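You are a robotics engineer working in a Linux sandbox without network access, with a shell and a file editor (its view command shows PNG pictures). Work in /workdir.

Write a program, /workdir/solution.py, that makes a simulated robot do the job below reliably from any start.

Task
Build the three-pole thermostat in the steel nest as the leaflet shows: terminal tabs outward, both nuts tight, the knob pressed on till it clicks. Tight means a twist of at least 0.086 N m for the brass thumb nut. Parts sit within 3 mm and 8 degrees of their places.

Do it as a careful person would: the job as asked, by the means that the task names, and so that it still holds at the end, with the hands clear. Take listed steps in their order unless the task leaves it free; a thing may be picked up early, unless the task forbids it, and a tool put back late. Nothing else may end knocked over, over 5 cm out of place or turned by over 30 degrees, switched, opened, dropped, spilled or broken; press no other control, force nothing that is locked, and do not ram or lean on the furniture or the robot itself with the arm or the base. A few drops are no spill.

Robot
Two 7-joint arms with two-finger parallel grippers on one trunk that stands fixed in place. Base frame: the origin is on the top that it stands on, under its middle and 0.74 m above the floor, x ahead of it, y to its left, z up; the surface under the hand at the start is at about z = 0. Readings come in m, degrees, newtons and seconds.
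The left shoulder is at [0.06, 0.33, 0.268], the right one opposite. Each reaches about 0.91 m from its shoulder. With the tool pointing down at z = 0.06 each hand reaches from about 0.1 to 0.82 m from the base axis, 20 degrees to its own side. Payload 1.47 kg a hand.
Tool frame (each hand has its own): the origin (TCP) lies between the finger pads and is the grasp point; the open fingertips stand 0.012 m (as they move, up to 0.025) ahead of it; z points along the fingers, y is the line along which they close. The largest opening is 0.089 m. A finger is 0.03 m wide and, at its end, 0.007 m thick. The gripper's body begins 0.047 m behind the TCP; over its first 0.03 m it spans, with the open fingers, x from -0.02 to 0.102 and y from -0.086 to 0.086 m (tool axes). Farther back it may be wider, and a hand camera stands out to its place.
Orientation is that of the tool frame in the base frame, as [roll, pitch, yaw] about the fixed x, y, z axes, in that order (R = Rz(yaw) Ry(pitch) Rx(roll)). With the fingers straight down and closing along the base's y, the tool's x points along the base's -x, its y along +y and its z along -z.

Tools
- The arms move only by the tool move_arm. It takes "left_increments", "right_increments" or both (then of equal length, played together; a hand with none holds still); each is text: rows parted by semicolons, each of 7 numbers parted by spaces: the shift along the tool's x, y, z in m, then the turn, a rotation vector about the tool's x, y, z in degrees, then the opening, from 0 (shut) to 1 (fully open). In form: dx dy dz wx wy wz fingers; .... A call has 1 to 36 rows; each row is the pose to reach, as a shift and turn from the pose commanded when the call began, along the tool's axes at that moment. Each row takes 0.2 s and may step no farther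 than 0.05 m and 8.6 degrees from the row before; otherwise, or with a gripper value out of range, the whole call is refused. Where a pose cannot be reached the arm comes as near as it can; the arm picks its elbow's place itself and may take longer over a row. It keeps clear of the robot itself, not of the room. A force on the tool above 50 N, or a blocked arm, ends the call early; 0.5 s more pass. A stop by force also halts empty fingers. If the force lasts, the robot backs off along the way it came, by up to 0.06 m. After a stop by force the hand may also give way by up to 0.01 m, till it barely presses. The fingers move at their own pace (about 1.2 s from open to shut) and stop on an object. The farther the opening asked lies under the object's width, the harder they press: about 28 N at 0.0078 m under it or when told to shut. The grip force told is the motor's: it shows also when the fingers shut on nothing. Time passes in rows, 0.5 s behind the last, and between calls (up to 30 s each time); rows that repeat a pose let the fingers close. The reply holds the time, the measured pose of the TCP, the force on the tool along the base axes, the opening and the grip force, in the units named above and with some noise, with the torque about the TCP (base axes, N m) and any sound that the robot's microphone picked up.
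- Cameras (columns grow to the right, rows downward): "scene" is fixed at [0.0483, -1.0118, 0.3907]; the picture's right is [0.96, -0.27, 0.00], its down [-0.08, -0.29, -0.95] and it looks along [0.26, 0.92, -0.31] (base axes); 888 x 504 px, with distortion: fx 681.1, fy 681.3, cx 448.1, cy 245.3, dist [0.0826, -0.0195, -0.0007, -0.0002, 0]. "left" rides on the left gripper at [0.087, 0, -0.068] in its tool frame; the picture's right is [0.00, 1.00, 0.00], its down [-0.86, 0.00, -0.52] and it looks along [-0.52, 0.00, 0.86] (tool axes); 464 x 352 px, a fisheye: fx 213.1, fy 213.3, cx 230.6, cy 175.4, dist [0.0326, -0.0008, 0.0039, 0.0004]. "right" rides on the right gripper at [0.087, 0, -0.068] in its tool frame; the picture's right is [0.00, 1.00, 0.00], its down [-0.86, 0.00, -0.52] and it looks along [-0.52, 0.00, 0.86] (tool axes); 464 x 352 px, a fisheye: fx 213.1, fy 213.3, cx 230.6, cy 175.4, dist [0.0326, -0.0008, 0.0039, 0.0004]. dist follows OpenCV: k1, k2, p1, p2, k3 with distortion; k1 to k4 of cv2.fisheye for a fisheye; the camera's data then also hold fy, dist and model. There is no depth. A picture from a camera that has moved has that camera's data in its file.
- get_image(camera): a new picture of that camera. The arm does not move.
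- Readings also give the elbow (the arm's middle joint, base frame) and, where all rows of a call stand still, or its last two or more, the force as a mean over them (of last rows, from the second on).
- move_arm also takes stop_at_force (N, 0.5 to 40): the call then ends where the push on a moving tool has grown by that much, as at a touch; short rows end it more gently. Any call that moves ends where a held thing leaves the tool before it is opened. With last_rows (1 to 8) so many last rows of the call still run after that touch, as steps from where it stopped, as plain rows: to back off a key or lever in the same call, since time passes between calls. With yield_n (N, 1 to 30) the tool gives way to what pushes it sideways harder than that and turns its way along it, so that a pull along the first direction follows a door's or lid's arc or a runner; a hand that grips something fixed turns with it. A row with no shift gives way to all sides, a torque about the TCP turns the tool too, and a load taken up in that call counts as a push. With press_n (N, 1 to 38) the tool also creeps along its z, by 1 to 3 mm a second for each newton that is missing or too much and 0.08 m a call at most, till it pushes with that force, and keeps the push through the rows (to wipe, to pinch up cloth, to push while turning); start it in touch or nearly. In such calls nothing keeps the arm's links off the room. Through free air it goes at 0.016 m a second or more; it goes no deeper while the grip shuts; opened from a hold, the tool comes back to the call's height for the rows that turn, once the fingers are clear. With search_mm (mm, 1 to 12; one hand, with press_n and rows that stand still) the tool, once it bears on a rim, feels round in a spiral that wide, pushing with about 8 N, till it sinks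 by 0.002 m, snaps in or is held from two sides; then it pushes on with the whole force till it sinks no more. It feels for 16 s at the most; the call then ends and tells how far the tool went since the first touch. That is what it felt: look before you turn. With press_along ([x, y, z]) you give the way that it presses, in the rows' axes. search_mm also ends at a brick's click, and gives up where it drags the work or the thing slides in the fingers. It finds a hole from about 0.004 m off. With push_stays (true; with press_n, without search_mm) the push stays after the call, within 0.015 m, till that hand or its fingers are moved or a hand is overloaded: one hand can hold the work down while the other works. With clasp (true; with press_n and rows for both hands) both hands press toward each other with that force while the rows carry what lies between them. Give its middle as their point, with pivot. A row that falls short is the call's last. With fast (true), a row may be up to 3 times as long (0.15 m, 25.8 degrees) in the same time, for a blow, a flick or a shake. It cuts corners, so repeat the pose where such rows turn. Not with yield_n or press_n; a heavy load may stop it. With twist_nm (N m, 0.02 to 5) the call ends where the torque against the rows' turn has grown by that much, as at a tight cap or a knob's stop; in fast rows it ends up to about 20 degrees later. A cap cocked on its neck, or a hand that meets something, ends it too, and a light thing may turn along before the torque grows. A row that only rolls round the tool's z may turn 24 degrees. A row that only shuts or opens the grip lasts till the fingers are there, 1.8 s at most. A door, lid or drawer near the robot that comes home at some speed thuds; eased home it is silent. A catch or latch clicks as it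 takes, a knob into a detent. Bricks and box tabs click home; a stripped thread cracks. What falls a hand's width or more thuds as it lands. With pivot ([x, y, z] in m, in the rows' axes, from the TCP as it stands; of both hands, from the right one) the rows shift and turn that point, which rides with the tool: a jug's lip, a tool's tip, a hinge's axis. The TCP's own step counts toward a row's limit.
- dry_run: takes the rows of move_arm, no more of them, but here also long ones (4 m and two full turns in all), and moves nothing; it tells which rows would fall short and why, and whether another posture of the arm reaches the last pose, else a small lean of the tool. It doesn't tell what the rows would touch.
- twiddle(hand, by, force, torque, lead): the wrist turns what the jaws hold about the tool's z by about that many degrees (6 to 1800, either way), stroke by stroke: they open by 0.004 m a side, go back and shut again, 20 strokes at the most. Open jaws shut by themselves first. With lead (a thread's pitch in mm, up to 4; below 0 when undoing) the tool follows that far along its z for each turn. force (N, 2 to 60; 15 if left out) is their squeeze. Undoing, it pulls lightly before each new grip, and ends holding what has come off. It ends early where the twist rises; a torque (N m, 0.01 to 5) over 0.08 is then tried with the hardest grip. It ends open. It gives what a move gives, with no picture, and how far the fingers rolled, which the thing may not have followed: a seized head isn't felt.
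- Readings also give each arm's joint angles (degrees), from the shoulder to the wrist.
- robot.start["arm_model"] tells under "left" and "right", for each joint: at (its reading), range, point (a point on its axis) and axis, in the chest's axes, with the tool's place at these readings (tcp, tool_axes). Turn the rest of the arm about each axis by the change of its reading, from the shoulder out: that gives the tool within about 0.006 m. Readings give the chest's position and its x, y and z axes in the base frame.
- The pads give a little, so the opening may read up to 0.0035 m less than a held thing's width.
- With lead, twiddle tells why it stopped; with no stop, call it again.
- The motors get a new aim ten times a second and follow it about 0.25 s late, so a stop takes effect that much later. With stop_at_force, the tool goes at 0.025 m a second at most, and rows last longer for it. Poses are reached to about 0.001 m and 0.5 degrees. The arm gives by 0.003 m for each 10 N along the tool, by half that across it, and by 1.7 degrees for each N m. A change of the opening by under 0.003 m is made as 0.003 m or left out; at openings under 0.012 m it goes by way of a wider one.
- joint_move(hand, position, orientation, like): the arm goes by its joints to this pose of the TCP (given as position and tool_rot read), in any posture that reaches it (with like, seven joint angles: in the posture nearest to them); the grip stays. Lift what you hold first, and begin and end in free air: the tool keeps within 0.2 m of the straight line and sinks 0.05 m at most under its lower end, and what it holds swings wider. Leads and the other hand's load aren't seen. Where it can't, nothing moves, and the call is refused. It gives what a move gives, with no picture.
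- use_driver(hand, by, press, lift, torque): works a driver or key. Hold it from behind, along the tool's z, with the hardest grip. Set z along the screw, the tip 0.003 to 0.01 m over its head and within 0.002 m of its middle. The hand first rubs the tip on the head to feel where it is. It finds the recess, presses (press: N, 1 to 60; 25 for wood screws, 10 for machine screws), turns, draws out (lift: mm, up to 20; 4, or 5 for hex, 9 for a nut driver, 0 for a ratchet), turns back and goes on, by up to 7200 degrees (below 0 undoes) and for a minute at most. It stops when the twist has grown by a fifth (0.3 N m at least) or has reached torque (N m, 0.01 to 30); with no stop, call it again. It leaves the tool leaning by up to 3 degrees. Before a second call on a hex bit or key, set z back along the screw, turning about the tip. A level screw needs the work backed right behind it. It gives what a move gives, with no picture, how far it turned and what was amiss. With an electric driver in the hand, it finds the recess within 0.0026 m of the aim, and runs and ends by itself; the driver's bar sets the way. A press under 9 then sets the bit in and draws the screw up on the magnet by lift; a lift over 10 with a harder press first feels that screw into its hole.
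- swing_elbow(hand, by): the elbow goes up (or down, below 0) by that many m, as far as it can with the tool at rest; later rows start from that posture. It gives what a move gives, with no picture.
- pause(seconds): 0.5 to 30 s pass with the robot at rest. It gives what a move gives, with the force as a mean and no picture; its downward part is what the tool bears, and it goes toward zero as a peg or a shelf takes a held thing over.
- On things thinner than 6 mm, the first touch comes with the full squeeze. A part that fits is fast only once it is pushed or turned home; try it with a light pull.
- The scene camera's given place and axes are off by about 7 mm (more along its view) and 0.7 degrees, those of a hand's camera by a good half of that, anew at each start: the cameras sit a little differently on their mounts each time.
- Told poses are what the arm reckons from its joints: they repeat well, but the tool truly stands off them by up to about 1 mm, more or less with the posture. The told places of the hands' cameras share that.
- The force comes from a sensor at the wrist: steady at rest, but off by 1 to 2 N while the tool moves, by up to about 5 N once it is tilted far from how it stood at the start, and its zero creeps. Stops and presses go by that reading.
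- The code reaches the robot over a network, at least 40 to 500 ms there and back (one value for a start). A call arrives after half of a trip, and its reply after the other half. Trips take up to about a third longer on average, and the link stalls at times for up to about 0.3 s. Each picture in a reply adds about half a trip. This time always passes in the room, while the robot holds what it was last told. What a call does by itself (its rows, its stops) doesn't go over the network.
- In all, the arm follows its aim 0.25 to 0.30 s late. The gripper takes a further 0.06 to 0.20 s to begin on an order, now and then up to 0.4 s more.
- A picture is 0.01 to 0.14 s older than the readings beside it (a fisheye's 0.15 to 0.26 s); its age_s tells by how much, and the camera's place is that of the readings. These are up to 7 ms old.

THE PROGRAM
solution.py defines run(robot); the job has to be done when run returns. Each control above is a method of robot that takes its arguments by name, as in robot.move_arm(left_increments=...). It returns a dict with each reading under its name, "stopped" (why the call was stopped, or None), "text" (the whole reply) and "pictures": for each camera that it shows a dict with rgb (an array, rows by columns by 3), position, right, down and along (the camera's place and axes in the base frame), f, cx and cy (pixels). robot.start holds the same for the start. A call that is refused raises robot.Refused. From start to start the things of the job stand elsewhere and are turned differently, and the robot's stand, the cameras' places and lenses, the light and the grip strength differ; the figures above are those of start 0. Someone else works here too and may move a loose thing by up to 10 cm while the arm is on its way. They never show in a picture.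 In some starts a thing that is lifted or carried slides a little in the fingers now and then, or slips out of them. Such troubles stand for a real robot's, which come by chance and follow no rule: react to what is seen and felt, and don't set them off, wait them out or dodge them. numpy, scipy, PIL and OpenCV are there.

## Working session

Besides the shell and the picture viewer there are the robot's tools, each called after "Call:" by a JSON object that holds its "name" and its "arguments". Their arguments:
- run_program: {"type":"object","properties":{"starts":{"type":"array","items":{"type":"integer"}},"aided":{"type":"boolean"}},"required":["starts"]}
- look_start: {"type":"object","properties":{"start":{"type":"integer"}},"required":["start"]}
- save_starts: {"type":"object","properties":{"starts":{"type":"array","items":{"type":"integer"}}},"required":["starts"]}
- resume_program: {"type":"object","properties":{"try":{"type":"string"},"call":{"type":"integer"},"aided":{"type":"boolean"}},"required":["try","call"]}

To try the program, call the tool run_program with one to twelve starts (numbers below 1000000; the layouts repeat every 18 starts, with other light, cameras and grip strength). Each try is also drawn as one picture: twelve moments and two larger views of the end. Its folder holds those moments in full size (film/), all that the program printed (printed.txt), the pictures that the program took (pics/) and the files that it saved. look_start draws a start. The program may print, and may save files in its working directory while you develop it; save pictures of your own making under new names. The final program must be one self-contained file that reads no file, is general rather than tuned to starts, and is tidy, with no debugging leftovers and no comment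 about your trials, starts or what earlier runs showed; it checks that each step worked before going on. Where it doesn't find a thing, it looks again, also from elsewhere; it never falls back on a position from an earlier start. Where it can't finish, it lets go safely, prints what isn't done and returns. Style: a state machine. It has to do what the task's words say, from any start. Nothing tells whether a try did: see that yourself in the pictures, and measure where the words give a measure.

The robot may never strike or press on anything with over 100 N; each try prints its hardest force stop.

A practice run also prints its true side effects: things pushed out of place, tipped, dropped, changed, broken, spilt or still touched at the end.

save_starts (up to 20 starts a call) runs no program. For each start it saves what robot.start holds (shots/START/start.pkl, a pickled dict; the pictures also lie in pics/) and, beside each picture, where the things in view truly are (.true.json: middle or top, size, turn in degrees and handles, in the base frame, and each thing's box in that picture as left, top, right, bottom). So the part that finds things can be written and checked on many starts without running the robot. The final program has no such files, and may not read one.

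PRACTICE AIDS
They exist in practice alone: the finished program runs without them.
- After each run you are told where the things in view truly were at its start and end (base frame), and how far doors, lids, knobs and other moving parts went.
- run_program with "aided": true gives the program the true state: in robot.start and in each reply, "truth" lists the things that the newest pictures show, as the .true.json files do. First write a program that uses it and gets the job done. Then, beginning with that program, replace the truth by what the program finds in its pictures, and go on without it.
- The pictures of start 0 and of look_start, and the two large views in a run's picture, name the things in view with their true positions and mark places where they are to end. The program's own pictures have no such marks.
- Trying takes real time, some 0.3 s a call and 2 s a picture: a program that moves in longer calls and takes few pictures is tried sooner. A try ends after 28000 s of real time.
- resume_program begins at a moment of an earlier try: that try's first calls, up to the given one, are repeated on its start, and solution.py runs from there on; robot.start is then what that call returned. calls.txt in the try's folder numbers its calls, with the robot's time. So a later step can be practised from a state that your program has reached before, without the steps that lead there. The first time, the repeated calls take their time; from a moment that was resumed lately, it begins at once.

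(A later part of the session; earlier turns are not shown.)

```bash
cd /workdir/dev; cat build.py; cat kin.py kinds.py arm.py
```

```text
"""python build.py [final | resume PATH]"""
import sys,re
mode=sys.argv[1] if len(sys.argv)>1 else 'dev'
mods='kin devlog vis parts find kinds arm space steps bench job'.split()
if mode=='final': mods.remove('devlog')
if mode=='exp': mods.append(sys.argv[2])
imports=[];body=[]
for m in mods:
    keep=[]
    for l in open(f'/workdir/dev/{m}.py').read().split('\n'):
        if re.match(r'from \w+ import \*',l) or mode=='final' and l.endswith('#dev'): continue
        if re.match(r'(import |from \S+ import )',l):
            if l not in imports: imports.append(l)
            continue
        keep.append(l)
    body.append('\n'.join(keep).strip('\n'))
head=''
if mode!='final': body.insert(0,'RESUME = %r'%(sys.argv[2] if mode=='resume' else None))
open('/workdir/solution.py','w').write(head+'\n'.join(imports)+'\n\n'+'\n\n\n'.join(body)+'\n')
import numpy as np
from scipy.spatial.transform import Rotation

X, Y, Z = np.eye(3)


def unit(v):
    return v / (np.linalg.norm(v, axis=-1, keepdims=True) + 1e-12)


def dot(a, b):
    return np.sum(a * b, axis=-1)


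def wrap(degrees, period=360.0):
    return (degrees + period / 2) % period - period / 2


def rot(axis, degrees):
    """Rotation matrices about one axis, for one angle or an array of them."""
    k = np.cross(np.eye(3), axis)
    a = np.radians(degrees)[..., None, None]
    return np.eye(3) + np.sin(a) * k + (1 - np.cos(a)) * (k @ k)


def angle_about(axis, start, end):
    return np.degrees(np.arctan2(dot(np.cross(start, end), axis), dot(start, end)))


def frame(position=(0, 0, 0), yaw=0.0, rotation=None):
    T = np.eye(4)
    T[:3, :3] = rot(Z, yaw) if rotation is None else rotation
    T[:3, 3] = position
    return T


def inv(T):
    return frame(-T[:3, :3].T @ T[:3, 3], rotation=T[:3, :3].T)


def apply(T, points):
    return np.asarray(points, float) @ T[:3, :3].T + T[:3, 3]


def from_twist(v):
    return frame(v[:3], rotation=Rotation.from_rotvec(v[3:], degrees=True).as_matrix())


def to_twist(T):
    return np.r_[T[:3, 3], Rotation.from_matrix(T[:3, :3]).as_rotvec(degrees=True)]


def yaw_of(T):
    return np.degrees(np.arctan2(T[1, 0] - T[0, 1], T[0, 0] + T[1, 1]))


def tilt_of(T):
    return np.degrees(np.arccos(np.clip(T[2, 2], -1, 1)))


def raised(T, height):
    return frame((0, 0, height)) @ T


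def drawn_back(tool, distance):
    """The tool's pose moved upward in the plane of its pads."""
    return frame(distance * unit(Z - tool[2, 1] * tool[:3, 1])) @ tool


def pointing_down(position, yaw, lean=0.0):
    """Tool pose with the camera on the side 'yaw'; a lean swings the fingertips to that side."""
    return frame(position, rotation=rot(Z, yaw) @ rot(X, 180.0) @ rot(Y, lean))


class Chain:
    """Forward and inverse kinematics of one arm."""

    def __init__(self, model, chest):
        self.limits = np.array(model["range"], float)
        self.axes = np.array(model["axis"], float)
        self.points = np.array(model["point"], float) * 1000 + chest
        self.tool = frame(np.array(model["tcp"]) * 1000 + chest, rotation=np.array(model["tool_axes"]).T)
        links = self.links(-np.array(model["at"], float))
        self.axes = np.round([T[:3, :3] @ a for T, a in zip(links, self.axes)])
        self.points = np.array([apply(T, p) for T, p in zip(links, self.points)])
        self.tool = links[6] @ self.tool
        self.tool[:3, :3] = np.round(self.tool[:3, :3])
        self.shoulder = self.points[0]

    def links(self, q):
        """The motion of each link for joint angles q (one set or many)."""
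        q = np.asarray(q, float)
        T, result = np.eye(4), []
        for j in range(7):
            step = np.zeros(q.shape[:-1] + (4, 4))
            step[..., :3, :3] = rot(self.axes[j], q[..., j])
            step[..., :3, 3] = self.points[j] - step[..., :3, :3] @ self.points[j]
            step[..., 3, 3] = 1
            T = T @ step
            result.append(T)
        return result

    def forward(self, q):
        return self.links(q)[6] @ self.tool

    def postures(self, T, rolls):
        """All joint sets that reach T with the last joint at one of the given angles."""
        a, S, E, W, F = self.axes, self.shoulder, self.points[3], self.points[4], self.points[6]
        G = T @ inv(self.tool)
        back = rot(a[6], -rolls)
        R6 = G[:3, :3] @ back
        reach = apply(G, F + back @ (W - F)) - S
        u, v = S - E, W - E
        cos_bend = (u @ u + v @ v - dot(reach, reach)) / (2 * np.linalg.norm(u) * np.linalg.norm(v))
        bend = np.degrees(np.arccos(np.clip(cos_bend, -1, 1)))
        folded = angle_about(a[3], u, v)
        q4 = np.sign(angle_about(a[3], u, rot(a[3], 90.0) @ v)) * bend - folded
        q4 = wrap(q4 - 90) + 90
        R4 = rot(a[3], q4)
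        e1 = unit(R4 @ v - u)
        e3 = np.cross(e1, a[3])
        forearm, pitch_axis, g1 = R4 @ a[4], R6 @ a[5], unit(reach)
        across = pitch_axis - dot(pitch_axis, g1)[:, None] * g1
        cos_swivel = -dot(forearm, e1) * dot(g1, pitch_axis) / (dot(forearm, e3) * np.linalg.norm(across, axis=1) + 1e-9)
        valid = (abs(cos_bend) < 1) & (abs(cos_swivel) < 1)
        sin_swivel = np.sqrt(np.clip(1 - cos_swivel ** 2, 0, 1))
        found = []
        for side in (1, -1):
            g3 = cos_swivel[:, None] * unit(across) + side * sin_swivel[:, None] * np.cross(g1, unit(across))
            Rs = np.stack([g1, np.cross(g3, g1), g3], -1) @ np.stack([e1, np.cross(e3, e1), e3], -2)
            M = np.swapaxes(Rs @ R4, 1, 2) @ R6
            q5 = angle_about(a[4], a[5], M @ a[5])
            q6 = -angle_about(a[5], a[4], a[4] @ M)
            for flip in (1, -1):
                q1 = np.degrees(np.arctan2(flip * Rs[:, 1, 2], flip * Rs[:, 0, 2])) * a[0, 2]
                q2 = flip * np.degrees(np.arccos(np.clip(Rs[:, 2, 2], -1, 1))) * a[1, 1]
                q3 = np.degrees(np.arctan2(flip * Rs[:, 2, 1], -flip * Rs[:, 2, 0])) * a[2, 2]
                found.append(np.stack([q1, q2, q3, q4, q5, q6, rolls], -1)[valid])
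        q = np.concatenate(found)
        return q[np.all((q > self.limits[:, 0] + 3) & (q < self.limits[:, 1] - 3), axis=1)]
from find import *

NEST = Kind("nest", nest_model(), 180)
TRAYS = Kind("blue tray", tray_model("blue", 168, 134), 180), Kind("yellow tray", tray_model("yellow", 168, 114), 180)
BODY = Kind("body", body_model(), 180, rests=((113, 0),))
TERMINAL = Kind("terminal", terminal_model(), 360, 6, "blue", ((35, 0), (90, 90), (90, 180), (90, 270), (138, 0), (180, 0)))
BRIDGE = Kind("bridge", bridge_model(), 180, 3, "yellow", ((49, 0), (90, 90), (147, 0), (180, 0)))
YOKE = Kind("yoke", yoke_model(), 180, rests=((90, 0), (180, 0)))
CAPSULE = Kind("capsule", capsule_model(), 360)
BRACKET = Kind("bracket", bracket_model(), 180, rests=((125, 0), (150, 90)))
NUT = Kind("nut", nut_model(), 0, 2, rests=((90, 0), (180, 0)))
KNOB = Kind("knob", knob_model(), 0, rests=((107, 0), (180, 0)))
OTHER_FACE = frame(NUT.height * Z, rotation=rot(X, 180.0))
PARTS = (BODY, TERMINAL, BRIDGE, YOKE, CAPSULE, BRACKET, NUT, KNOB)
from kinds import *
from devlog import *

FULL_OPENING = 88.9
LONGEST_STEP, FREE_STEP, CARRYING_STEP = 48.0, 35.0, 16.0
GIVE = 0.5


class Trouble(Exception):
    """Something did not go as planned."""


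class Link:
    """The robot, its newest readings and what it has heard."""

    def __init__(self, robot):
        self.robot, self.latest, self.sounds = robot, robot.start, []

    def call(self, control, **arguments):
        """Use one of the robot's controls; returns why it was stopped, or None."""
        try:
            self.latest = getattr(self.robot, control)(**arguments)
        except self.robot.Refused as refusal:
            raise Trouble(f"{control} was refused: {refusal}") from None
        self.sounds += [line for line in self.latest["text"].splitlines() if line.startswith("heard")]
        log_call(self, control, arguments)  #dev
        return self.latest["stopped"]

    def heard(self, sound):
        return any(sound in line for line in self.sounds)


def apart(a, b):
    """The distance and the angle between two poses."""
    twist = to_twist(inv(a) @ b)
    return np.linalg.norm(twist[:3]), np.linalg.norm(twist[3:])


def line(start, end, step):
    """Evenly spaced poses that lead from the start to the end."""
    distance, angle = apart(start, end)
    count, twist = int(max(distance / step, angle / 7)) + 1, to_twist(inv(start) @ end)
    return [start @ from_twist(twist * k / count) for k in range(1, count + 1)]


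class Arm:
    """One arm with its gripper and camera. 'load' is the thing it holds, posed in the tool's frame."""

    def __init__(self, link, name):
        start = link.robot.start
        self.link, self.name, self.first_picture = link, name, start["pictures"][name]
        self.chain = Chain(start["arm_model"][name], np.array(start["chest position"]) * 1000)
        u, _, vt = np.linalg.svd(np.array([self.first_picture[axis] for axis in ("right", "down", "along")]).T)
        self.mount = inv(self.pose) @ frame(np.array(self.first_picture["position"]) * 1000, rotation=u @ vt)
        self.aim, self.opening, self.load = self.pose, FULL_OPENING, None
        self.column, self.rest, self.parked = column_model(*self.chain.shoulder), self.joints, True

    def reading(self, key):
        return np.array(self.link.latest[f"{self.name}_{key}"], float)

    @property
    def pose(self):
        turn = Rotation.from_euler("xyz", self.reading("tool_rot"), degrees=True)
        return frame(self.reading("position") * 1000, rotation=turn.as_matrix())

    @property
    def joints(self):
        return self.reading("joint angles")

    @property
    def width(self):
        return float(self.reading("gripper_width")) * 1000

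    @property
    def force(self):
        return self.reading("wrist_force")

    def limbs(self, joints):
        """The upper arm, the forearm with its outward bulges at both ends, and the wrist as solids."""
        links, points = self.chain.links(joints), self.chain.points
        elbow, wrist, flange = (apply(links[j], points[j]) for j in (3, 4, 6))
        shoulder, along = points[0] + 170 * unit(elbow - points[0]), unit(wrist - elbow)
        upper, lower = (np.sign(points[0, 1]) * links[j][:3, 1] for j in (3, 4))
        return [rod("unknown", 130, shoulder, elbow + 60 * unit(elbow - shoulder)),
                rod("unknown", 95, elbow + 62 * upper - 45 * along, elbow + 62 * upper + 130 * along),
                rod("unknown", 80, wrist + 48 * lower - 110 * along, wrist + 48 * lower + 35 * along),
                rod("unknown", 140, elbow, wrist + 45 * along), rod("unknown", 130, wrist, flange)]

    def solids(self, joints):
        return self.column + self.limbs(joints) + placed(hand_volume(FULL_OPENING), self.chain.forward(joints))

    def follow(self, poses, **options):
        """Play the poses as rows; returns why the motion was stopped, or None."""
        for first in range(0, len(poses), 22):
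            rows, before = line(self.aim, poses[first], LONGEST_STEP) + poses[first + 1:first + 22], self.aim
            numbers = [[*(to_twist(inv(before) @ T) / (1000, 1000, 1000, 1, 1, 1)), self.opening / FULL_OPENING]
                       for T in rows]
            text = ";".join(" ".join(f"{value:.5f}" for value in row) for row in numbers)
            stopped = self.link.call("move_arm", **{f"{self.name}_increments": text}, **options)
            if stopped and "row's line" not in stopped:
                self.aim = self.pose
                return stopped
            if stopped or "press_n" in options:
                way = unit((rows[-1] - before)[:3, 3]) if stopped else before[:3, 2]
                self.aim = frame(way * (way @ (self.pose - before)[:3, 3])) @ before
                return stopped
            self.aim = rows[-1]
            if apart(before, self.aim)[0] > 3:
                self.track()
        return None

    def track(self):
        """Rows count from the commanded pose, which is not told: keep the idea of it near the readings."""
        distance, angle = apart(self.aim, self.pose)
        gain = 0.3 if distance < 2.2 and angle < 1.5 else 1.0
        self.aim = self.aim @ from_twist(gain * to_twist(inv(self.aim) @ self.pose))

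    def move(self, poses):
        """Play the poses through free air and come to rest."""
        stopped = self.follow(poses + poses[-1:] * 2)
        if stopped:
            raise Trouble(stopped)

    def go(self, target):
        self.move(line(self.aim, target, CARRYING_STEP if self.load else FREE_STEP))

    def feel(self, target, force, step=1.5):
        """Move slowly to the target, or till the push has grown by the force; tells whether it touched."""
        return self.follow(line(self.aim, target, step) + [target], stop_at_force=force) is not None

    def press(self, force):
        """Push along the fingers for a moment and ease off again; returns the pose under the push."""
        self.follow([self.aim] * 4, press_n=force)
        pushed, eased = self.pose, self.aim
        self.aim = eased @ frame(GIVE * force * Z)
        self.follow([eased] * 2)
        return pushed

    def grip(self, opening):
        self.opening = float(np.clip(opening, 0, FULL_OPENING))
        self.follow([self.aim] * 3)

    def use(self, control, **arguments):
        """Use a control that leaves the hand at a pose of its own choosing."""
        stopped = self.link.call(control, hand=self.name, **arguments)
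        self.aim = self.pose
        return stopped

    def lift_elbow(self, posture):
        """Rows leave the elbow to the arm, which lets it sink to one side: bring it up to where the posture has it."""
        planned, actual = (apply(self.chain.links(q)[3], self.chain.points[3])[2] for q in (posture, self.joints))
        if planned > actual + 15:
            log("elbow", planned - actual, self.joints.round())  #dev
            stopped = self.link.call("swing_elbow", hand=self.name, by=float(planned - actual) / 1000)
            log("elbow now", stopped, self.joints.round(), apart(self.aim, self.pose))  #dev
            if stopped:
                raise Trouble(stopped)
            self.track()

    def swing(self, target, posture):
        """Go by the joints to a posture at the target; tells whether the robot knew a way there."""
        angles = Rotation.from_matrix(target[:3, :3]).as_euler("xyz", degrees=True)
        try:
            stopped = self.use("joint_move", position=(target[:3, 3] / 1000).tolist(), orientation=angles.tolist(),
                               like=posture.tolist())
        except Trouble as t:  #dev
            log("swing refused", t)  #dev
            return False  #dev
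        except Trouble:
            return False
        if stopped:
            raise Trouble(stopped)
        self.aim = target
        self.track()
        return True

    def turn_wrist(self, angle):
        """Turn the last joint and no other."""
        posture = self.joints + (0, 0, 0, 0, 0, 0, angle)
        self.swing(self.aim @ inv(self.chain.forward(self.joints)) @ self.chain.forward(posture), posture)

    def view_of(self, picture):
        return View(picture, self.pose, self.mount, finger_model(self.width) + knuckle_model(self.width))

    def look(self):
        reply = self.link.robot.get_image(camera=self.name)
        view = self.view_of(reply["pictures"][self.name])
        keep(view, self, reply.get("truth"))  #dev
        return view

    def calibrate(self, background):
        """Find how the camera sits on its mount from the fingers' outline at three openings."""
        views, twist = [], np.zeros(6)
        for opening in (FULL_OPENING, 56, 24):
            self.grip(opening)
            views.append((self.look(), self.width))
        for reach in (14, 10, 7, 5, 4, 3, 2, 2):
            levers, measures = [], []
            for view, width in views:
                view.pose, view.hand = view.tool @ self.mount @ from_twist(twist), placed(knuckle_model(width), view.tool)
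                edges = visible_edges(view, placed(finger_model(width), view.tool), background)
                measures.append(measure(view, edges, reach))
                levers.append(-leverage(edges, view.pose))
            offset, weight = np.hstack(measures)
            twist += robust_step(np.vstack(levers), offset, weight, (4, 4, 4, 0.3, 0.3, 0.3), twist, 0.25 * reach)
        log("cal", self.name, twist, np.mean((abs(offset) < 1) & (weight > 0.1)), len(offset))  #dev
        if np.mean((abs(offset) < 1) & (weight > 0.1)) < 0.7:
            raise Trouble(f"the {self.name} camera does not show the fingers clearly")
        self.mount = self.mount @ from_twist(twist)
        views[-1][0].hand += placed(finger_model(self.width), self.pose)
        return views[-1][0]
```

```bash
cd /workdir/dev; cat space.py steps.py parts.py
```

```text
from arm import *

ROLLS = np.arange(-170.0, 171.0)
ROOMY, PASSING = 12.0, np.array([7, 5, -10, -5])
LEVELS, STRETCH, ELBOW_PLAY = (52, 100, 135, 200, 280), 12, 55.0
LOWEST_JOINTS, HIGHEST_JOINTS = (-180, -180, -100, 36, -90, -30, -160), (180, 180, 100, 177, 90, 180, 160)


def posture_cost(q):
    """How awkward each posture is: a swung elbow, a twisted forearm, a joint near its end."""
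    beyond = np.stack([abs(q[:, 0]) - 100, q[:, 3] - 155, 55 - q[:, 3], abs(q[:, 6]) - 135])
    return 0.3 * (abs(q[:, 2]) + abs(q[:, 4])) + np.maximum(beyond, 0).sum(0)


class Space:
    """The points that one arm has to keep clear of: those of the things closely, and nowhere beneath them;
    those of the furniture, the other arm and its own column with a margin each."""

    def __init__(self, arm, things, furniture, other_arm, leeway=0.0):
        overhang = things[things[:, 2] > 50][::2]
        self.things = np.concatenate([things] + [overhang - depth * Z for depth in (15, 30, 45)])
        self.obstacles = (self.things, 0), (furniture, 14), (other_arm, 55), (surface(arm.column, 18.0), 7)
        self.arm, self.leeway, self.known = arm, leeway, {}

    def room(self, solids):
        """The room between the solids and each sort of obstacle, beyond its margin."""
        reach = np.array([abs(s.pose[:3, :3]) @ s.half for s in solids]) + ROOMY
        middles = np.array([s.pose[:3, 3] for s in solids])
        low, high, rooms = (middles - reach).min(0), (middles + reach).max(0), []
        for points, margin in self.obstacles:
            near = points[np.all((points > low - margin) & (points < high + margin), axis=1)]
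            rooms.append(gaps(solids, near, ROOMY + margin).min() - margin if len(near) else ROOMY)
        return np.array(rooms)

    def limb_room(self, joints):
        limbs = self.arm.limbs(joints)
        return np.minimum(self.room(limbs), (lowest(limbs) - 10, 99, 99, 99)) + (0, 0, 0, 18)

    def wrist_height(self, joints):
        """How high the limbs would stay if the hand came straight down to the bench from this posture."""
        return lowest(self.arm.limbs(joints)) - min(self.arm.chain.forward(joints)[2, 3], 170) + 25

    def posture(self, tool):
        """The easiest joint angles for the tool's pose that keep the limbs clear, with their cost."""
        key = tool.round(2).tobytes()
        guard()  #dev
            self.known[key] = self.easiest(self.arm.chain.postures(tool, ROLLS))

    def easiest(self, q):
        """The best of the postures. With the upper arm upright, the first joint can take over the third's turn."""
        q = q + np.outer(q[:, 2] * (abs(q[:, 1]) < 1.5), (1, 0, -1, 0, 0, 0, 0))
        q = q[np.all((q > LOWEST_JOINTS) & (q < HIGHEST_JOINTS), axis=1)]
        for _ in range(6):
            if not len(q):
                break
            costs = posture_cost(q)
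            best = q[np.argmin(costs)]
            if self.wrist_height(best) > 28 and self.limb_room(best).min() > -self.leeway:
                return best, costs.min()
            q = q[abs(q - best).max(1) > 14]
        return None, np.inf

    def cost(self, tool, opening, rise):
        """How awkward it is to work at this pose and to come down to it from a height; infinite if impossible."""
        hand = placed(hand_volume(opening), tool)
        joints, cost = self.posture(tool)
        room = self.room(hand).min() if np.isfinite(cost) and lowest(hand[:2]) > 0 and lowest(hand[2:]) > 2 else -1
        above = raised(tool, rise)
        if room < 0.3 or self.posture(above)[0] is None or self.room(placed(hand_volume(opening), above)).min() < 0:
            return np.inf, joints
        return cost + 2.5 * (ROOMY - room), joints

    def sweep(self, start, end):
        """Closely spaced postures on the way from one to another."""
        poses = self.arm.chain.forward(np.linspace(start, end, 9))
        distance, angle = 8 * np.max([apart(a, b) for a, b in zip(poses, poses[1:])], axis=0)
        return np.linspace(start, end, int(max(distance / CARRYING_STEP, angle / 6.5)) + 2)

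    def room_at(self, joints, hand):
        """The room round the hand and the limbs in a posture, and how low the hand reaches."""
        solids = placed(hand, self.arm.chain.forward(joints))
        return np.minimum(self.room(solids), self.limb_room(joints)), lowest(solids)

    def is_free(self, postures, hand, margins=PASSING):
        """Whether the way keeps the margins and stays above the loose things; it may be as tight as its ends."""
        for room, height in (self.room_at(joints, hand) for joints in (postures[0], postures[-1])):
            margins = np.minimum(margins, room - 2 + (99 * (height < LEVELS[2] - 8), 0, 0, 0))
        way = (self.room_at(joints, hand) for a, b in zip(postures, postures[1:]) for joints in self.sweep(a, b))
        return all(np.all(room >= margins) and height > LEVELS[0] - 10 for room, height in way)

    def is_tight(self, postures):
        """Whether the furniture comes so near to the limbs that the elbow must not be left to the arm."""
        return any(gaps(self.arm.limbs(joints)[:-1], self.obstacles[1][0], ELBOW_PLAY).min() < ELBOW_PLAY for joints in postures)

    def leads(self, start, joints, end, hand):
        """Whether the hand and the limbs keep clear as the tool goes in a line and the joints follow it."""
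        least, upright = np.minimum(self.room_at(joints, hand)[0] - 2, -self.leeway), np.allclose(start[:2], end[:2])
        least[0] = -np.inf if upright else 0
        for pose in line(start, end, 30 if upright else 15):
            options = self.arm.chain.postures(pose, ROLLS)
            if not len(options):
                return False
            joints = options[np.argmin(np.linalg.norm(options - joints, axis=1))]
            if np.any(self.room_at(joints, hand)[0] < least):
                return False
        return True

    def stops_over(self, tool, hand):
        """Poses above the tool's from which it may travel, with their postures, the lowest first. Where the limbs
        lack the room for the way straight up, it slants away from the shoulder."""
        here, outward = tool is self.arm.aim, unit((tool[:3, 3] - self.arm.chain.shoulder) * (1, 1, 0))
        for rise in sorted({max(0.0, level - lowest(placed(hand, tool))) for level in LEVELS}):
            if here and not rise:
                yield tool, self.arm.joints
                continue
            for slant in (0, 0.7, 1.4):
                stop = frame(rise * (Z + slant * outward)) @ tool
                joints = self.posture(stop)[0]
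                way = (tool, self.arm.joints, stop) if here else (stop, joints, tool)
                if joints is not None and self.leads(*way, hand):
                    yield stop, joints
                    break

    def hand(self, opening):
        """The room that the hand takes up with its load, or on its way to the opening."""
        return hand_volume(self.arm.width) + (self.arm.load.solids if self.arm.load else hand_volume(opening))

    def lift(self, level):
        """Take the hand up to the level, or as near to it as there is room."""
        hand = self.hand(self.arm.width)
        stops = [stop for stop, _ in self.stops_over(self.arm.aim, hand) if lowest(placed(hand, stop)) < level + 1]
        if stops:
            self.arm.go(stops[-1])

    def route(self, goal, hand):
        """The stops of a free way from above the hand to above the goal, if need be with the hand drawn in."""
        pairs = list(product(self.stops_over(self.arm.aim, hand), self.stops_over(goal, hand)))
        pairs.sort(key=lambda pair: pair[0][0][2, 3] + pair[1][0][2, 3] + 0.5 * abs(pair[0][0][2, 3] - pair[1][0][2, 3]))
        foot = self.arm.chain.shoulder * (1, 1, 0)
        for hub in (None, (370, 300), (370, 180), (280, 360)):
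            for first, last in pairs:
                hubs = [pointing_down(foot + hub[0] * unit(T[:3, 3] * (1, 1, 0) - foot) + hub[1] * Z,
                                      yaw_of(T @ frame(rotation=rot(X, 180.0)))) for T, _ in (first, last) if hub]
                stops = [first, *((T, self.posture(T)[0]) for T in hubs), last]
                if all(q is not None for _, q in stops) and self.is_free([q for _, q in stops], hand):
                    return zip(*stops)
        raise Trouble(f"no free way for the {self.arm.name} hand")

    def travel(self, goal, opening):
        """Take the hand up, across and down to the goal, with the fingers at the opening when it is there."""
        arm, hand = self.arm, self.hand(opening)
        route, postures = self.route(goal, hand)
        if not np.allclose(route[0][:2], arm.aim[:2]) or not np.allclose(route[-1][:2], goal[:2]): log("SLANT", arm.aim[:3, 3], goal[:3, 3])  #dev
        log("route", arm.name, *[T[:3, 3].round() for T in route], postures[-1].round())  #dev
        arm.parked = False
        if apart(route[0], arm.aim)[0] >= 1:
            arm.go(route[0])
        arm.opening = opening
        way = np.concatenate([self.sweep(a, b)[1:] for a, b in zip(postures, postures[1:])])
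        poses = np.concatenate([arm.chain.forward(way)[:-1], [route[-1]]])
        for stretch in np.array_split(np.arange(len(way)), len(way) // (STRETCH + 1) + 1):
            if self.is_tight(way[stretch]) and arm.swing(poses[stretch[-1]], way[stretch[-1]]):
                continue
            stops = poses[stretch[::-1 if arm.load else -2][::-1]]
            arm.move([T for a, b in zip([arm.aim, *stops], stops) for T in line(a, b, LONGEST_STEP)])
            arm.lift_elbow(way[stretch[-1]])
        if apart(arm.pose, route[-1])[0] > 4 or abs(arm.joints - postures[-1]).max() > 30 or self.wrist_height(arm.joints) < 22:
            log("posture off by", (arm.joints - postures[-1]).round(), apart(arm.pose, route[-1]))  #dev
            if self.is_free([arm.joints, postures[-1]], hand, PASSING + 4):
                arm.swing(route[-1], postures[-1])
        if apart(arm.aim, goal)[0] > 1.5:
            arm.go(goal)
        distance, angle = apart(arm.pose, goal)
        if distance > 4 or angle > 3 or self.wrist_height(arm.joints) < 15:
            raise Trouble(f"the {arm.name} hand does not get there")
from space import *

Grip = namedtuple("Grip", "yaws width tip x shift", defaults=(0.0, 0.0))
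Grip.__doc__ = "The fingers close along y, turned by a yaw, 'tip' above the foot; the pads stand aside by the shift."
ACROSS, ALONG, ALL_ROUND = (0, 180), (90, 270), tuple(range(0, 360, 15))

Step = namedtuple("Step", "name kind base seat entry grip release short", defaults=(0.0,))
Step.__doc__ = """One part to fit. Its seat is given in the frame of the base, the part that takes it. The last
'entry' millimetres of its way down are guided, and the fingers may have to let go 'short' of the seat."""

SPARE_GRIPS = {
    BODY: [Grip(ALONG, 82, 4), *(Grip(ALL_ROUND, 8.5, 32, PILLAR_X * side) for side in SIDES)],
    TERMINAL: [Grip(ACROSS, 10, 10), Grip(ALONG, 10, 6)],
    BRIDGE: [Grip(ACROSS, 14, 23), Grip(ALONG, 12, 16)],
    YOKE: [Grip(ACROSS, 24, 2, shift=10 * side) for side in SIDES],
    CAPSULE: [Grip(ALL_ROUND, 32.4, 8.5)],
    BRACKET: [Grip(ALL_ROUND, 6, 16)],
    NUT: [Grip(ALL_ROUND, 16, 2.5, shift=8 * side) for side in SIDES],
    KNOB: [Grip(ALL_ROUND, 28, 13)],
}


def leaflet_steps():
    steps = [Step("switch body", BODY, NEST, frame((0, 0, NEST_TOP)), 7, Grip(ACROSS, 54, 6), 10)]
    for x, y in product((-1, 1, 0), SIDES):
        grip = Grip(ACROSS, 10, 10, shift=7 * x * y) if x else Grip(ACROSS, 10, 12.5)
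        seat = frame((PITCH * x, PITCH * y, POCKET_FLOOR), 90 + 90 * y)
        steps.append(Step(f"terminal {len(steps)}", TERMINAL, BODY, seat, 7, grip, 3.5, 0 if x else 4.5))
    for number, x in enumerate((0, 1, -1), 1):
        seat = frame((PITCH * x, 0, POCKET_FLOOR))
        steps.append(Step(f"bridge {number}", BRIDGE, BODY, seat, 7, Grip(ACROSS, 14, 23, shift=5 * x), 3.5))
    steps += [Step("yoke", YOKE, BODY, frame((0, 0, 39)), 33, Grip(ACROSS, 24, 2), 8),
              Step("capsule", CAPSULE, YOKE, frame((0, 0, 5)), 4, Grip(ACROSS, 32.4, 8.5), 6),
              Step("bracket", BRACKET, BODY, frame((0, 0, 56)), 10, Grip(ACROSS, 40, 2), 8)]
    for number, x in enumerate(SIDES, 1):
        steps.append(Step(f"nut {number}", NUT, BRACKET, frame((PILLAR_X * x, 0, 8)), 8, Grip(ALL_ROUND, 16, 2.5), 8, 4.9))
    return steps + [Step("knob", KNOB, BRACKET, frame((0, 0, 19.7)), 12, Grip(ALL_ROUND, 28, 6), 10, 1.8)]


def tool_for(grip, yaw, lean=0.0):
    """The tool's pose in the part's frame. A leaning finger takes the part with its lower corner."""
    height, shift = grip.tip + 5.5 * abs(np.sin(np.radians(lean))), 0 if lean else grip.shift
    tip = pointing_down(grip.x * X + shift * rot(Z, yaw % 180) @ X + height * Z, yaw, lean)
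    return tip @ frame((11 * np.sign(lean), 0, -fingertip(grip.width)))


def jaw_faces(solid):
    """The pairs of faces by which a solid can be pinched: a frame with y across them, and the half sizes in it."""
    if solid.shape == "box":
        return [(np.roll(solid.pose[:3, :3], k, axis=1), np.roll(solid.half, k)) for k in range(3)]
    R, (radius, _, half_height) = solid.pose[:3, :3], solid.half
    level = np.degrees(np.arctan2(R[2, 1], R[2, 0]))
    sides = [(R @ rot(Z, level + turn), np.array([2.5, radius, half_height])) for turn in (0, 45, 90, 135)]
    return sides + [(R @ rot(X, 90.0), np.array([0.7 * radius, half_height, 0.7 * radius]))]


def releases(thing, tool):
    """How the part may be put down out of this grip, as (cost, tool's rotation): upright, less tilted or as it is."""
    leans, yaw, options = range(-45, 76, 5), yaw_of(tool @ frame(rotation=rot(X, 180.0))), []
    tools = [pointing_down((0, 0, 0), yaw, lean) for lean in leans]
    poses = [turned @ inv(tool) @ thing.pose for turned in tools]
    ends = ndimage.maximum_filter1d(thing.kind.settled(poses), 3)
    for lean, turned, pose, end in list(zip(leans, tools, poses, ends))[1:-1]:
        change, fall = apart(tool, turned)[1], abs(tilt_of(pose) - end)
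        if end < max(6, tilt_of(thing.pose) - 30) and fall < 40:
            options.append((1.5 * fall + (80 + end / 2) * (end > 6) + max(0, lean - 55), turned))
        elif change < 2.6 or lean == 0:
            options.append((250 + change, turned))
    return options


def pinches(thing, obstacles, floor, slack):
    """Grips on a fallen part: their cost, the tool's pose, the width and the part's rotation when it is put down."""
    shifts = np.array(list(product(range(-20, 21), [0], range(-10, 17))), float)
    for (R, half), side, lean in product(jaw_faces(thing.solids[0]), SIDES, range(-40, 71, 10)):
        across, width = side * R[:, 1], 2 * half[1]
        if abs(across[2]) > 0.65 or not 5 < width < FULL_OPENING - 2.5:
            continue
        across = unit(across * (1, 1, abs(across[2]) > 0.12))
        down = unit(across[2] * across - Z)
        tip = frame(thing.solids[0].pose[:3, 3], rotation=np.stack([np.cross(across, down), across, down], 1) @ rot(Y, lean))
        tool, hand = tip @ frame((0, 0, -fingertip(width))), hand_volume(min(width + slack, FULL_OPENING))
        face = (square_grid(0, 4, 2 / 9)[..., [0, 2, 1]] * half).reshape(-1, 3) @ R.T @ tip[:3, :3] - shifts[:, None]
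        area = 4 * half[0] * half[2]
        bite = area * np.clip(np.minimum(14 - abs(face[..., 0]), -1 - face[..., 2]) / 2, 0, 1).mean(1)
        bite *= (1 - np.linalg.norm(shifts - 5 * Z, axis=1) / 200) / min(20, 0.7 * area)
        bite[lowest(placed(hand, tool)) + shifts @ tool[2, :3] < floor + 0.5] = 0
        own = surface(thing.solids[1:], 2.0)
        own = own[abs(apply(inv(tool), own)[:, 1]) > width / 2 + 0.5]
        for solids, points in ((hand_volume(width), np.concatenate([own + k * down for k in (0, 4, 8)])), (hand, obstacles)):
            points = apply(inv(tool), points[gaps(placed(solids[:6], tool), points, 28) < 28])
            usable = np.flatnonzero(bite >= 1)
            room = gaps(solids[:6], (points - shifts[usable, None]).reshape(-1, 3), 1).reshape(len(usable), len(points))
            bite[usable[room.min(1, initial=1) < 0.8]] = 0
        for cost, turned in releases(thing, tool):
            below = apply(turned @ inv(tool), thing.cloud)[:, 2].min() + 0.5 - lowest(placed(hand, turned))
            bites = np.where(shifts @ turned[2, :3] > below, bite, 0)
            if bites.max() >= 1:
                cost += abs(lean) / 4 + 60 * abs(across[2]) + 60 / min(bites.max(), 3)
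                yield cost, tool @ frame(shifts[np.argmax(bites)]), width, (turned @ inv(tool) @ thing.pose)[:3, :3]


STEPS = leaflet_steps()


def step_for(kind):
    return next(step for step in STEPS if step.kind is kind)
from vis import *
from itertools import product

SIDES = (1, -1)
NEST_TOP, BODY_TOP, POCKET_FLOOR, PILLAR_TOP, STUD_TOP = 12.0, 15.0, 8.0, 62.0, 72.0
PITCH, PILLAR_X, TRAY_FLOOR = 19.0, 35.0, 4.0


def hole(diameter, z, x=0.0):
    return disc("hole", diameter, (z, z + 0.02), x)


def nest_model():
    solids = [box("steel", span(128), span(89.1), (10, 12), 0.9), box("unknown", span(127.9), span(89), (0, 11))]
    for x, y in product(SIDES, SIDES):
        solids += [box("black", (27.5 * x, 47.5 * x), (27.4 * y, 33.5 * y), (12, 19.1), 1.45),
                   box("black", (41.4 * x, 47.5 * x), (13.5 * y, 33.5 * y), (12, 19.1), 1.45),
                   disc("black", 7, (12, 13), 57 * x, 37 * y)]
    return solids


def tray_model(material, length, width):
    x, y = length / 2, width / 2
    return [box(material, span(length - 2), span(width - 2), (0, TRAY_FLOOR)),
            *(box(material, span(length), (s * y, s * (y - 8)), (0, 14), 1.9) for s in SIDES),
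            *(box(material, (s * x, s * (x - 8)), span(width), (0, 14), 1.9) for s in SIDES)]


def body_model():
    solids = [box("ceramic", span(82), span(54), (14.9, 15)), box("unknown", span(81.9), span(53.9), (0, 14.9))]
    for x in (-PITCH, 0, PITCH):
        solids += [box("hole", span(10.6, x), span(10.6, PITCH * y), (15, 15.02)) for y in SIDES]
        solids += [box("hole", span(12.6, x), span(14.6), (15, 15.02))]
    for x in (-PILLAR_X, PILLAR_X):
        solids += [disc("steel", 8.5, (15, 60.8), x), disc("steel", 5, (60.8, STUD_TOP), x, fillet=0.8)]
    return solids


def terminal_model():
    return [box("brass", span(9.4), span(9.4), (0, 17.8), 1.2), box("brass", span(6.1), (-14.9, -4), (7.8, 8.6)),
            disc("silver", 4.4, (17.5, 18.2))]


def bridge_model():
    return [box("brown", span(12), span(14), (0, 30.8), 1.3), box("copper", span(7.9), span(45.8), (19.5, 20.5)),
            *(disc("silver", 4.6, (20.5, 21), y=PITCH * y) for y in SIDES)]


def yoke_model():
    return [box("steel", span(86), span(24), (0, 8.8), 0.3), hole(17, 8.8), *(hole(9.8, 8.8, 35 * x) for x in SIDES)]


def capsule_model():
    return [disc("steel", 32.1, (4, 13.3), fillet=0.5), disc("brass", 8, (13.3, 16.3), fillet=0.5),
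            disc("unknown", 15, (0, 4)), ring("copper", 93.8, 2.6, (0, 0, 7.2)),
            rod("copper", 4.6, (-25.3, 50.6, 8), (25, 50.6, 8), 0.5), rod("copper", 1.8, (0.7, 16, 6), (3, 45, 6))]


def bracket_model():
    return [box("steel", span(86), span(39.6), (6, 8), 0.3), disc("brass", 12.8, (8, 14)),
            disc("brass", 6.1, (14, 31.5), fillet=0.5), *(hole(5.9, 8, 35 * x) for x in SIDES),
            *(box("unknown", span(85.8), (18 * y, 19.7 * y), (0, 6)) for y in SIDES)]


def nut_model():
    return [disc("brass", 15.3, (0, 9.8), fillet=0.3), hole(5.7, 9.8)]


def knob_model():
    return [disc("black", 40.3, (0, 2.5), fillet=0.3), disc("black", 28.2, (2.5, 18.3), fillet=1.4),
            disc("steel", 20.1, (17.5, 19))]


def fingertip(opening):
    """How far the fingertips stand ahead of the TCP."""
    return np.sqrt(55 ** 2 - (opening / 2 - 9) ** 2) - 30.04


def finger_model(opening):
    end, solids = fingertip(opening) - 2.0, []
    for s in SIDES:
        y = opening / 2
        solids += [box("finger", span(28.2), (s * y, s * (y + 3)), (end - 37, end + 0.76), 0.2),
                   box("finger", span(33), (s * (y + 1.54), s * (y + 7.14)), (end - 38, end), 0.5),
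                   box("finger", span(17.6), (s * (y + 4), s * (y + 14)), (end - 40, end - 9.6), 0.5)]
    return solids


def knuckle_model(opening):
    inner, end = opening / 2 - (5 if opening > 60 else 0), fingertip(opening) - 33
    return [box("unknown", (-40, 38), span(150), (-150, -47)),
            *(box("unknown", span(34), (s * inner, s * (opening / 2 + 45)), (-60, end)) for s in SIDES)]


def hand_volume(opening):
    """The room that the gripper and its camera take up, in the tool's frame."""
    end, y, reach = fingertip(opening) - 1, opening / 2, max(opening / 2 + 42, 58)
    layers = ((16.5, 7.2, 0), (8.8, 14, 8.6), (12, 24, 22), (17.5, reach - y, 33))
    fingers = [box("finger", span(2 * x), (s * y, s * (y + thick)), (-48, end - back))
               for x, thick, back in layers for s in SIDES]
    return fingers + [box("finger", span(40), span(2 * reach), (-77, -47)), box("finger", (20, 104), span(36), (-125, -47)),
                      box("finger", span(80), span(124), (-150, -77)), disc("finger", 96, (-250, -150))]


def mast_model():
    """The camera mast between the arms."""
    return [disc("unknown", 96, (0, 50)), box("unknown", (-110, 58), span(64), (60, 115)),
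            rod("unknown", 46, (0, 0, 100), (-130, 0, 800))]


def column_model(x, y, z):
    """The column under a shoulder."""
    return [disc("unknown", 130, (0, 12), x, y), disc("unknown", 108, (12, 170), x, y),
            disc("unknown", 160, (170, z + 60), x, y)]


def leaflet_model():
    """The leaning leaflet and its foot; the origin is the middle of its lower edge."""
    sheet = placed([box("paper", span(420), (0, 300), (-4, 0))], frame(rotation=rot(X, 55.0)))
    return sheet + [box("unknown", span(420), (3, 190), (0, 4)), box("unknown", span(200), (150, 175), (0, 230))]


def board_model():
    """The board behind the leaflet, in the nest's frame."""
    return [box("unknown", span(1400), (430, 445), (0, 440))]
```

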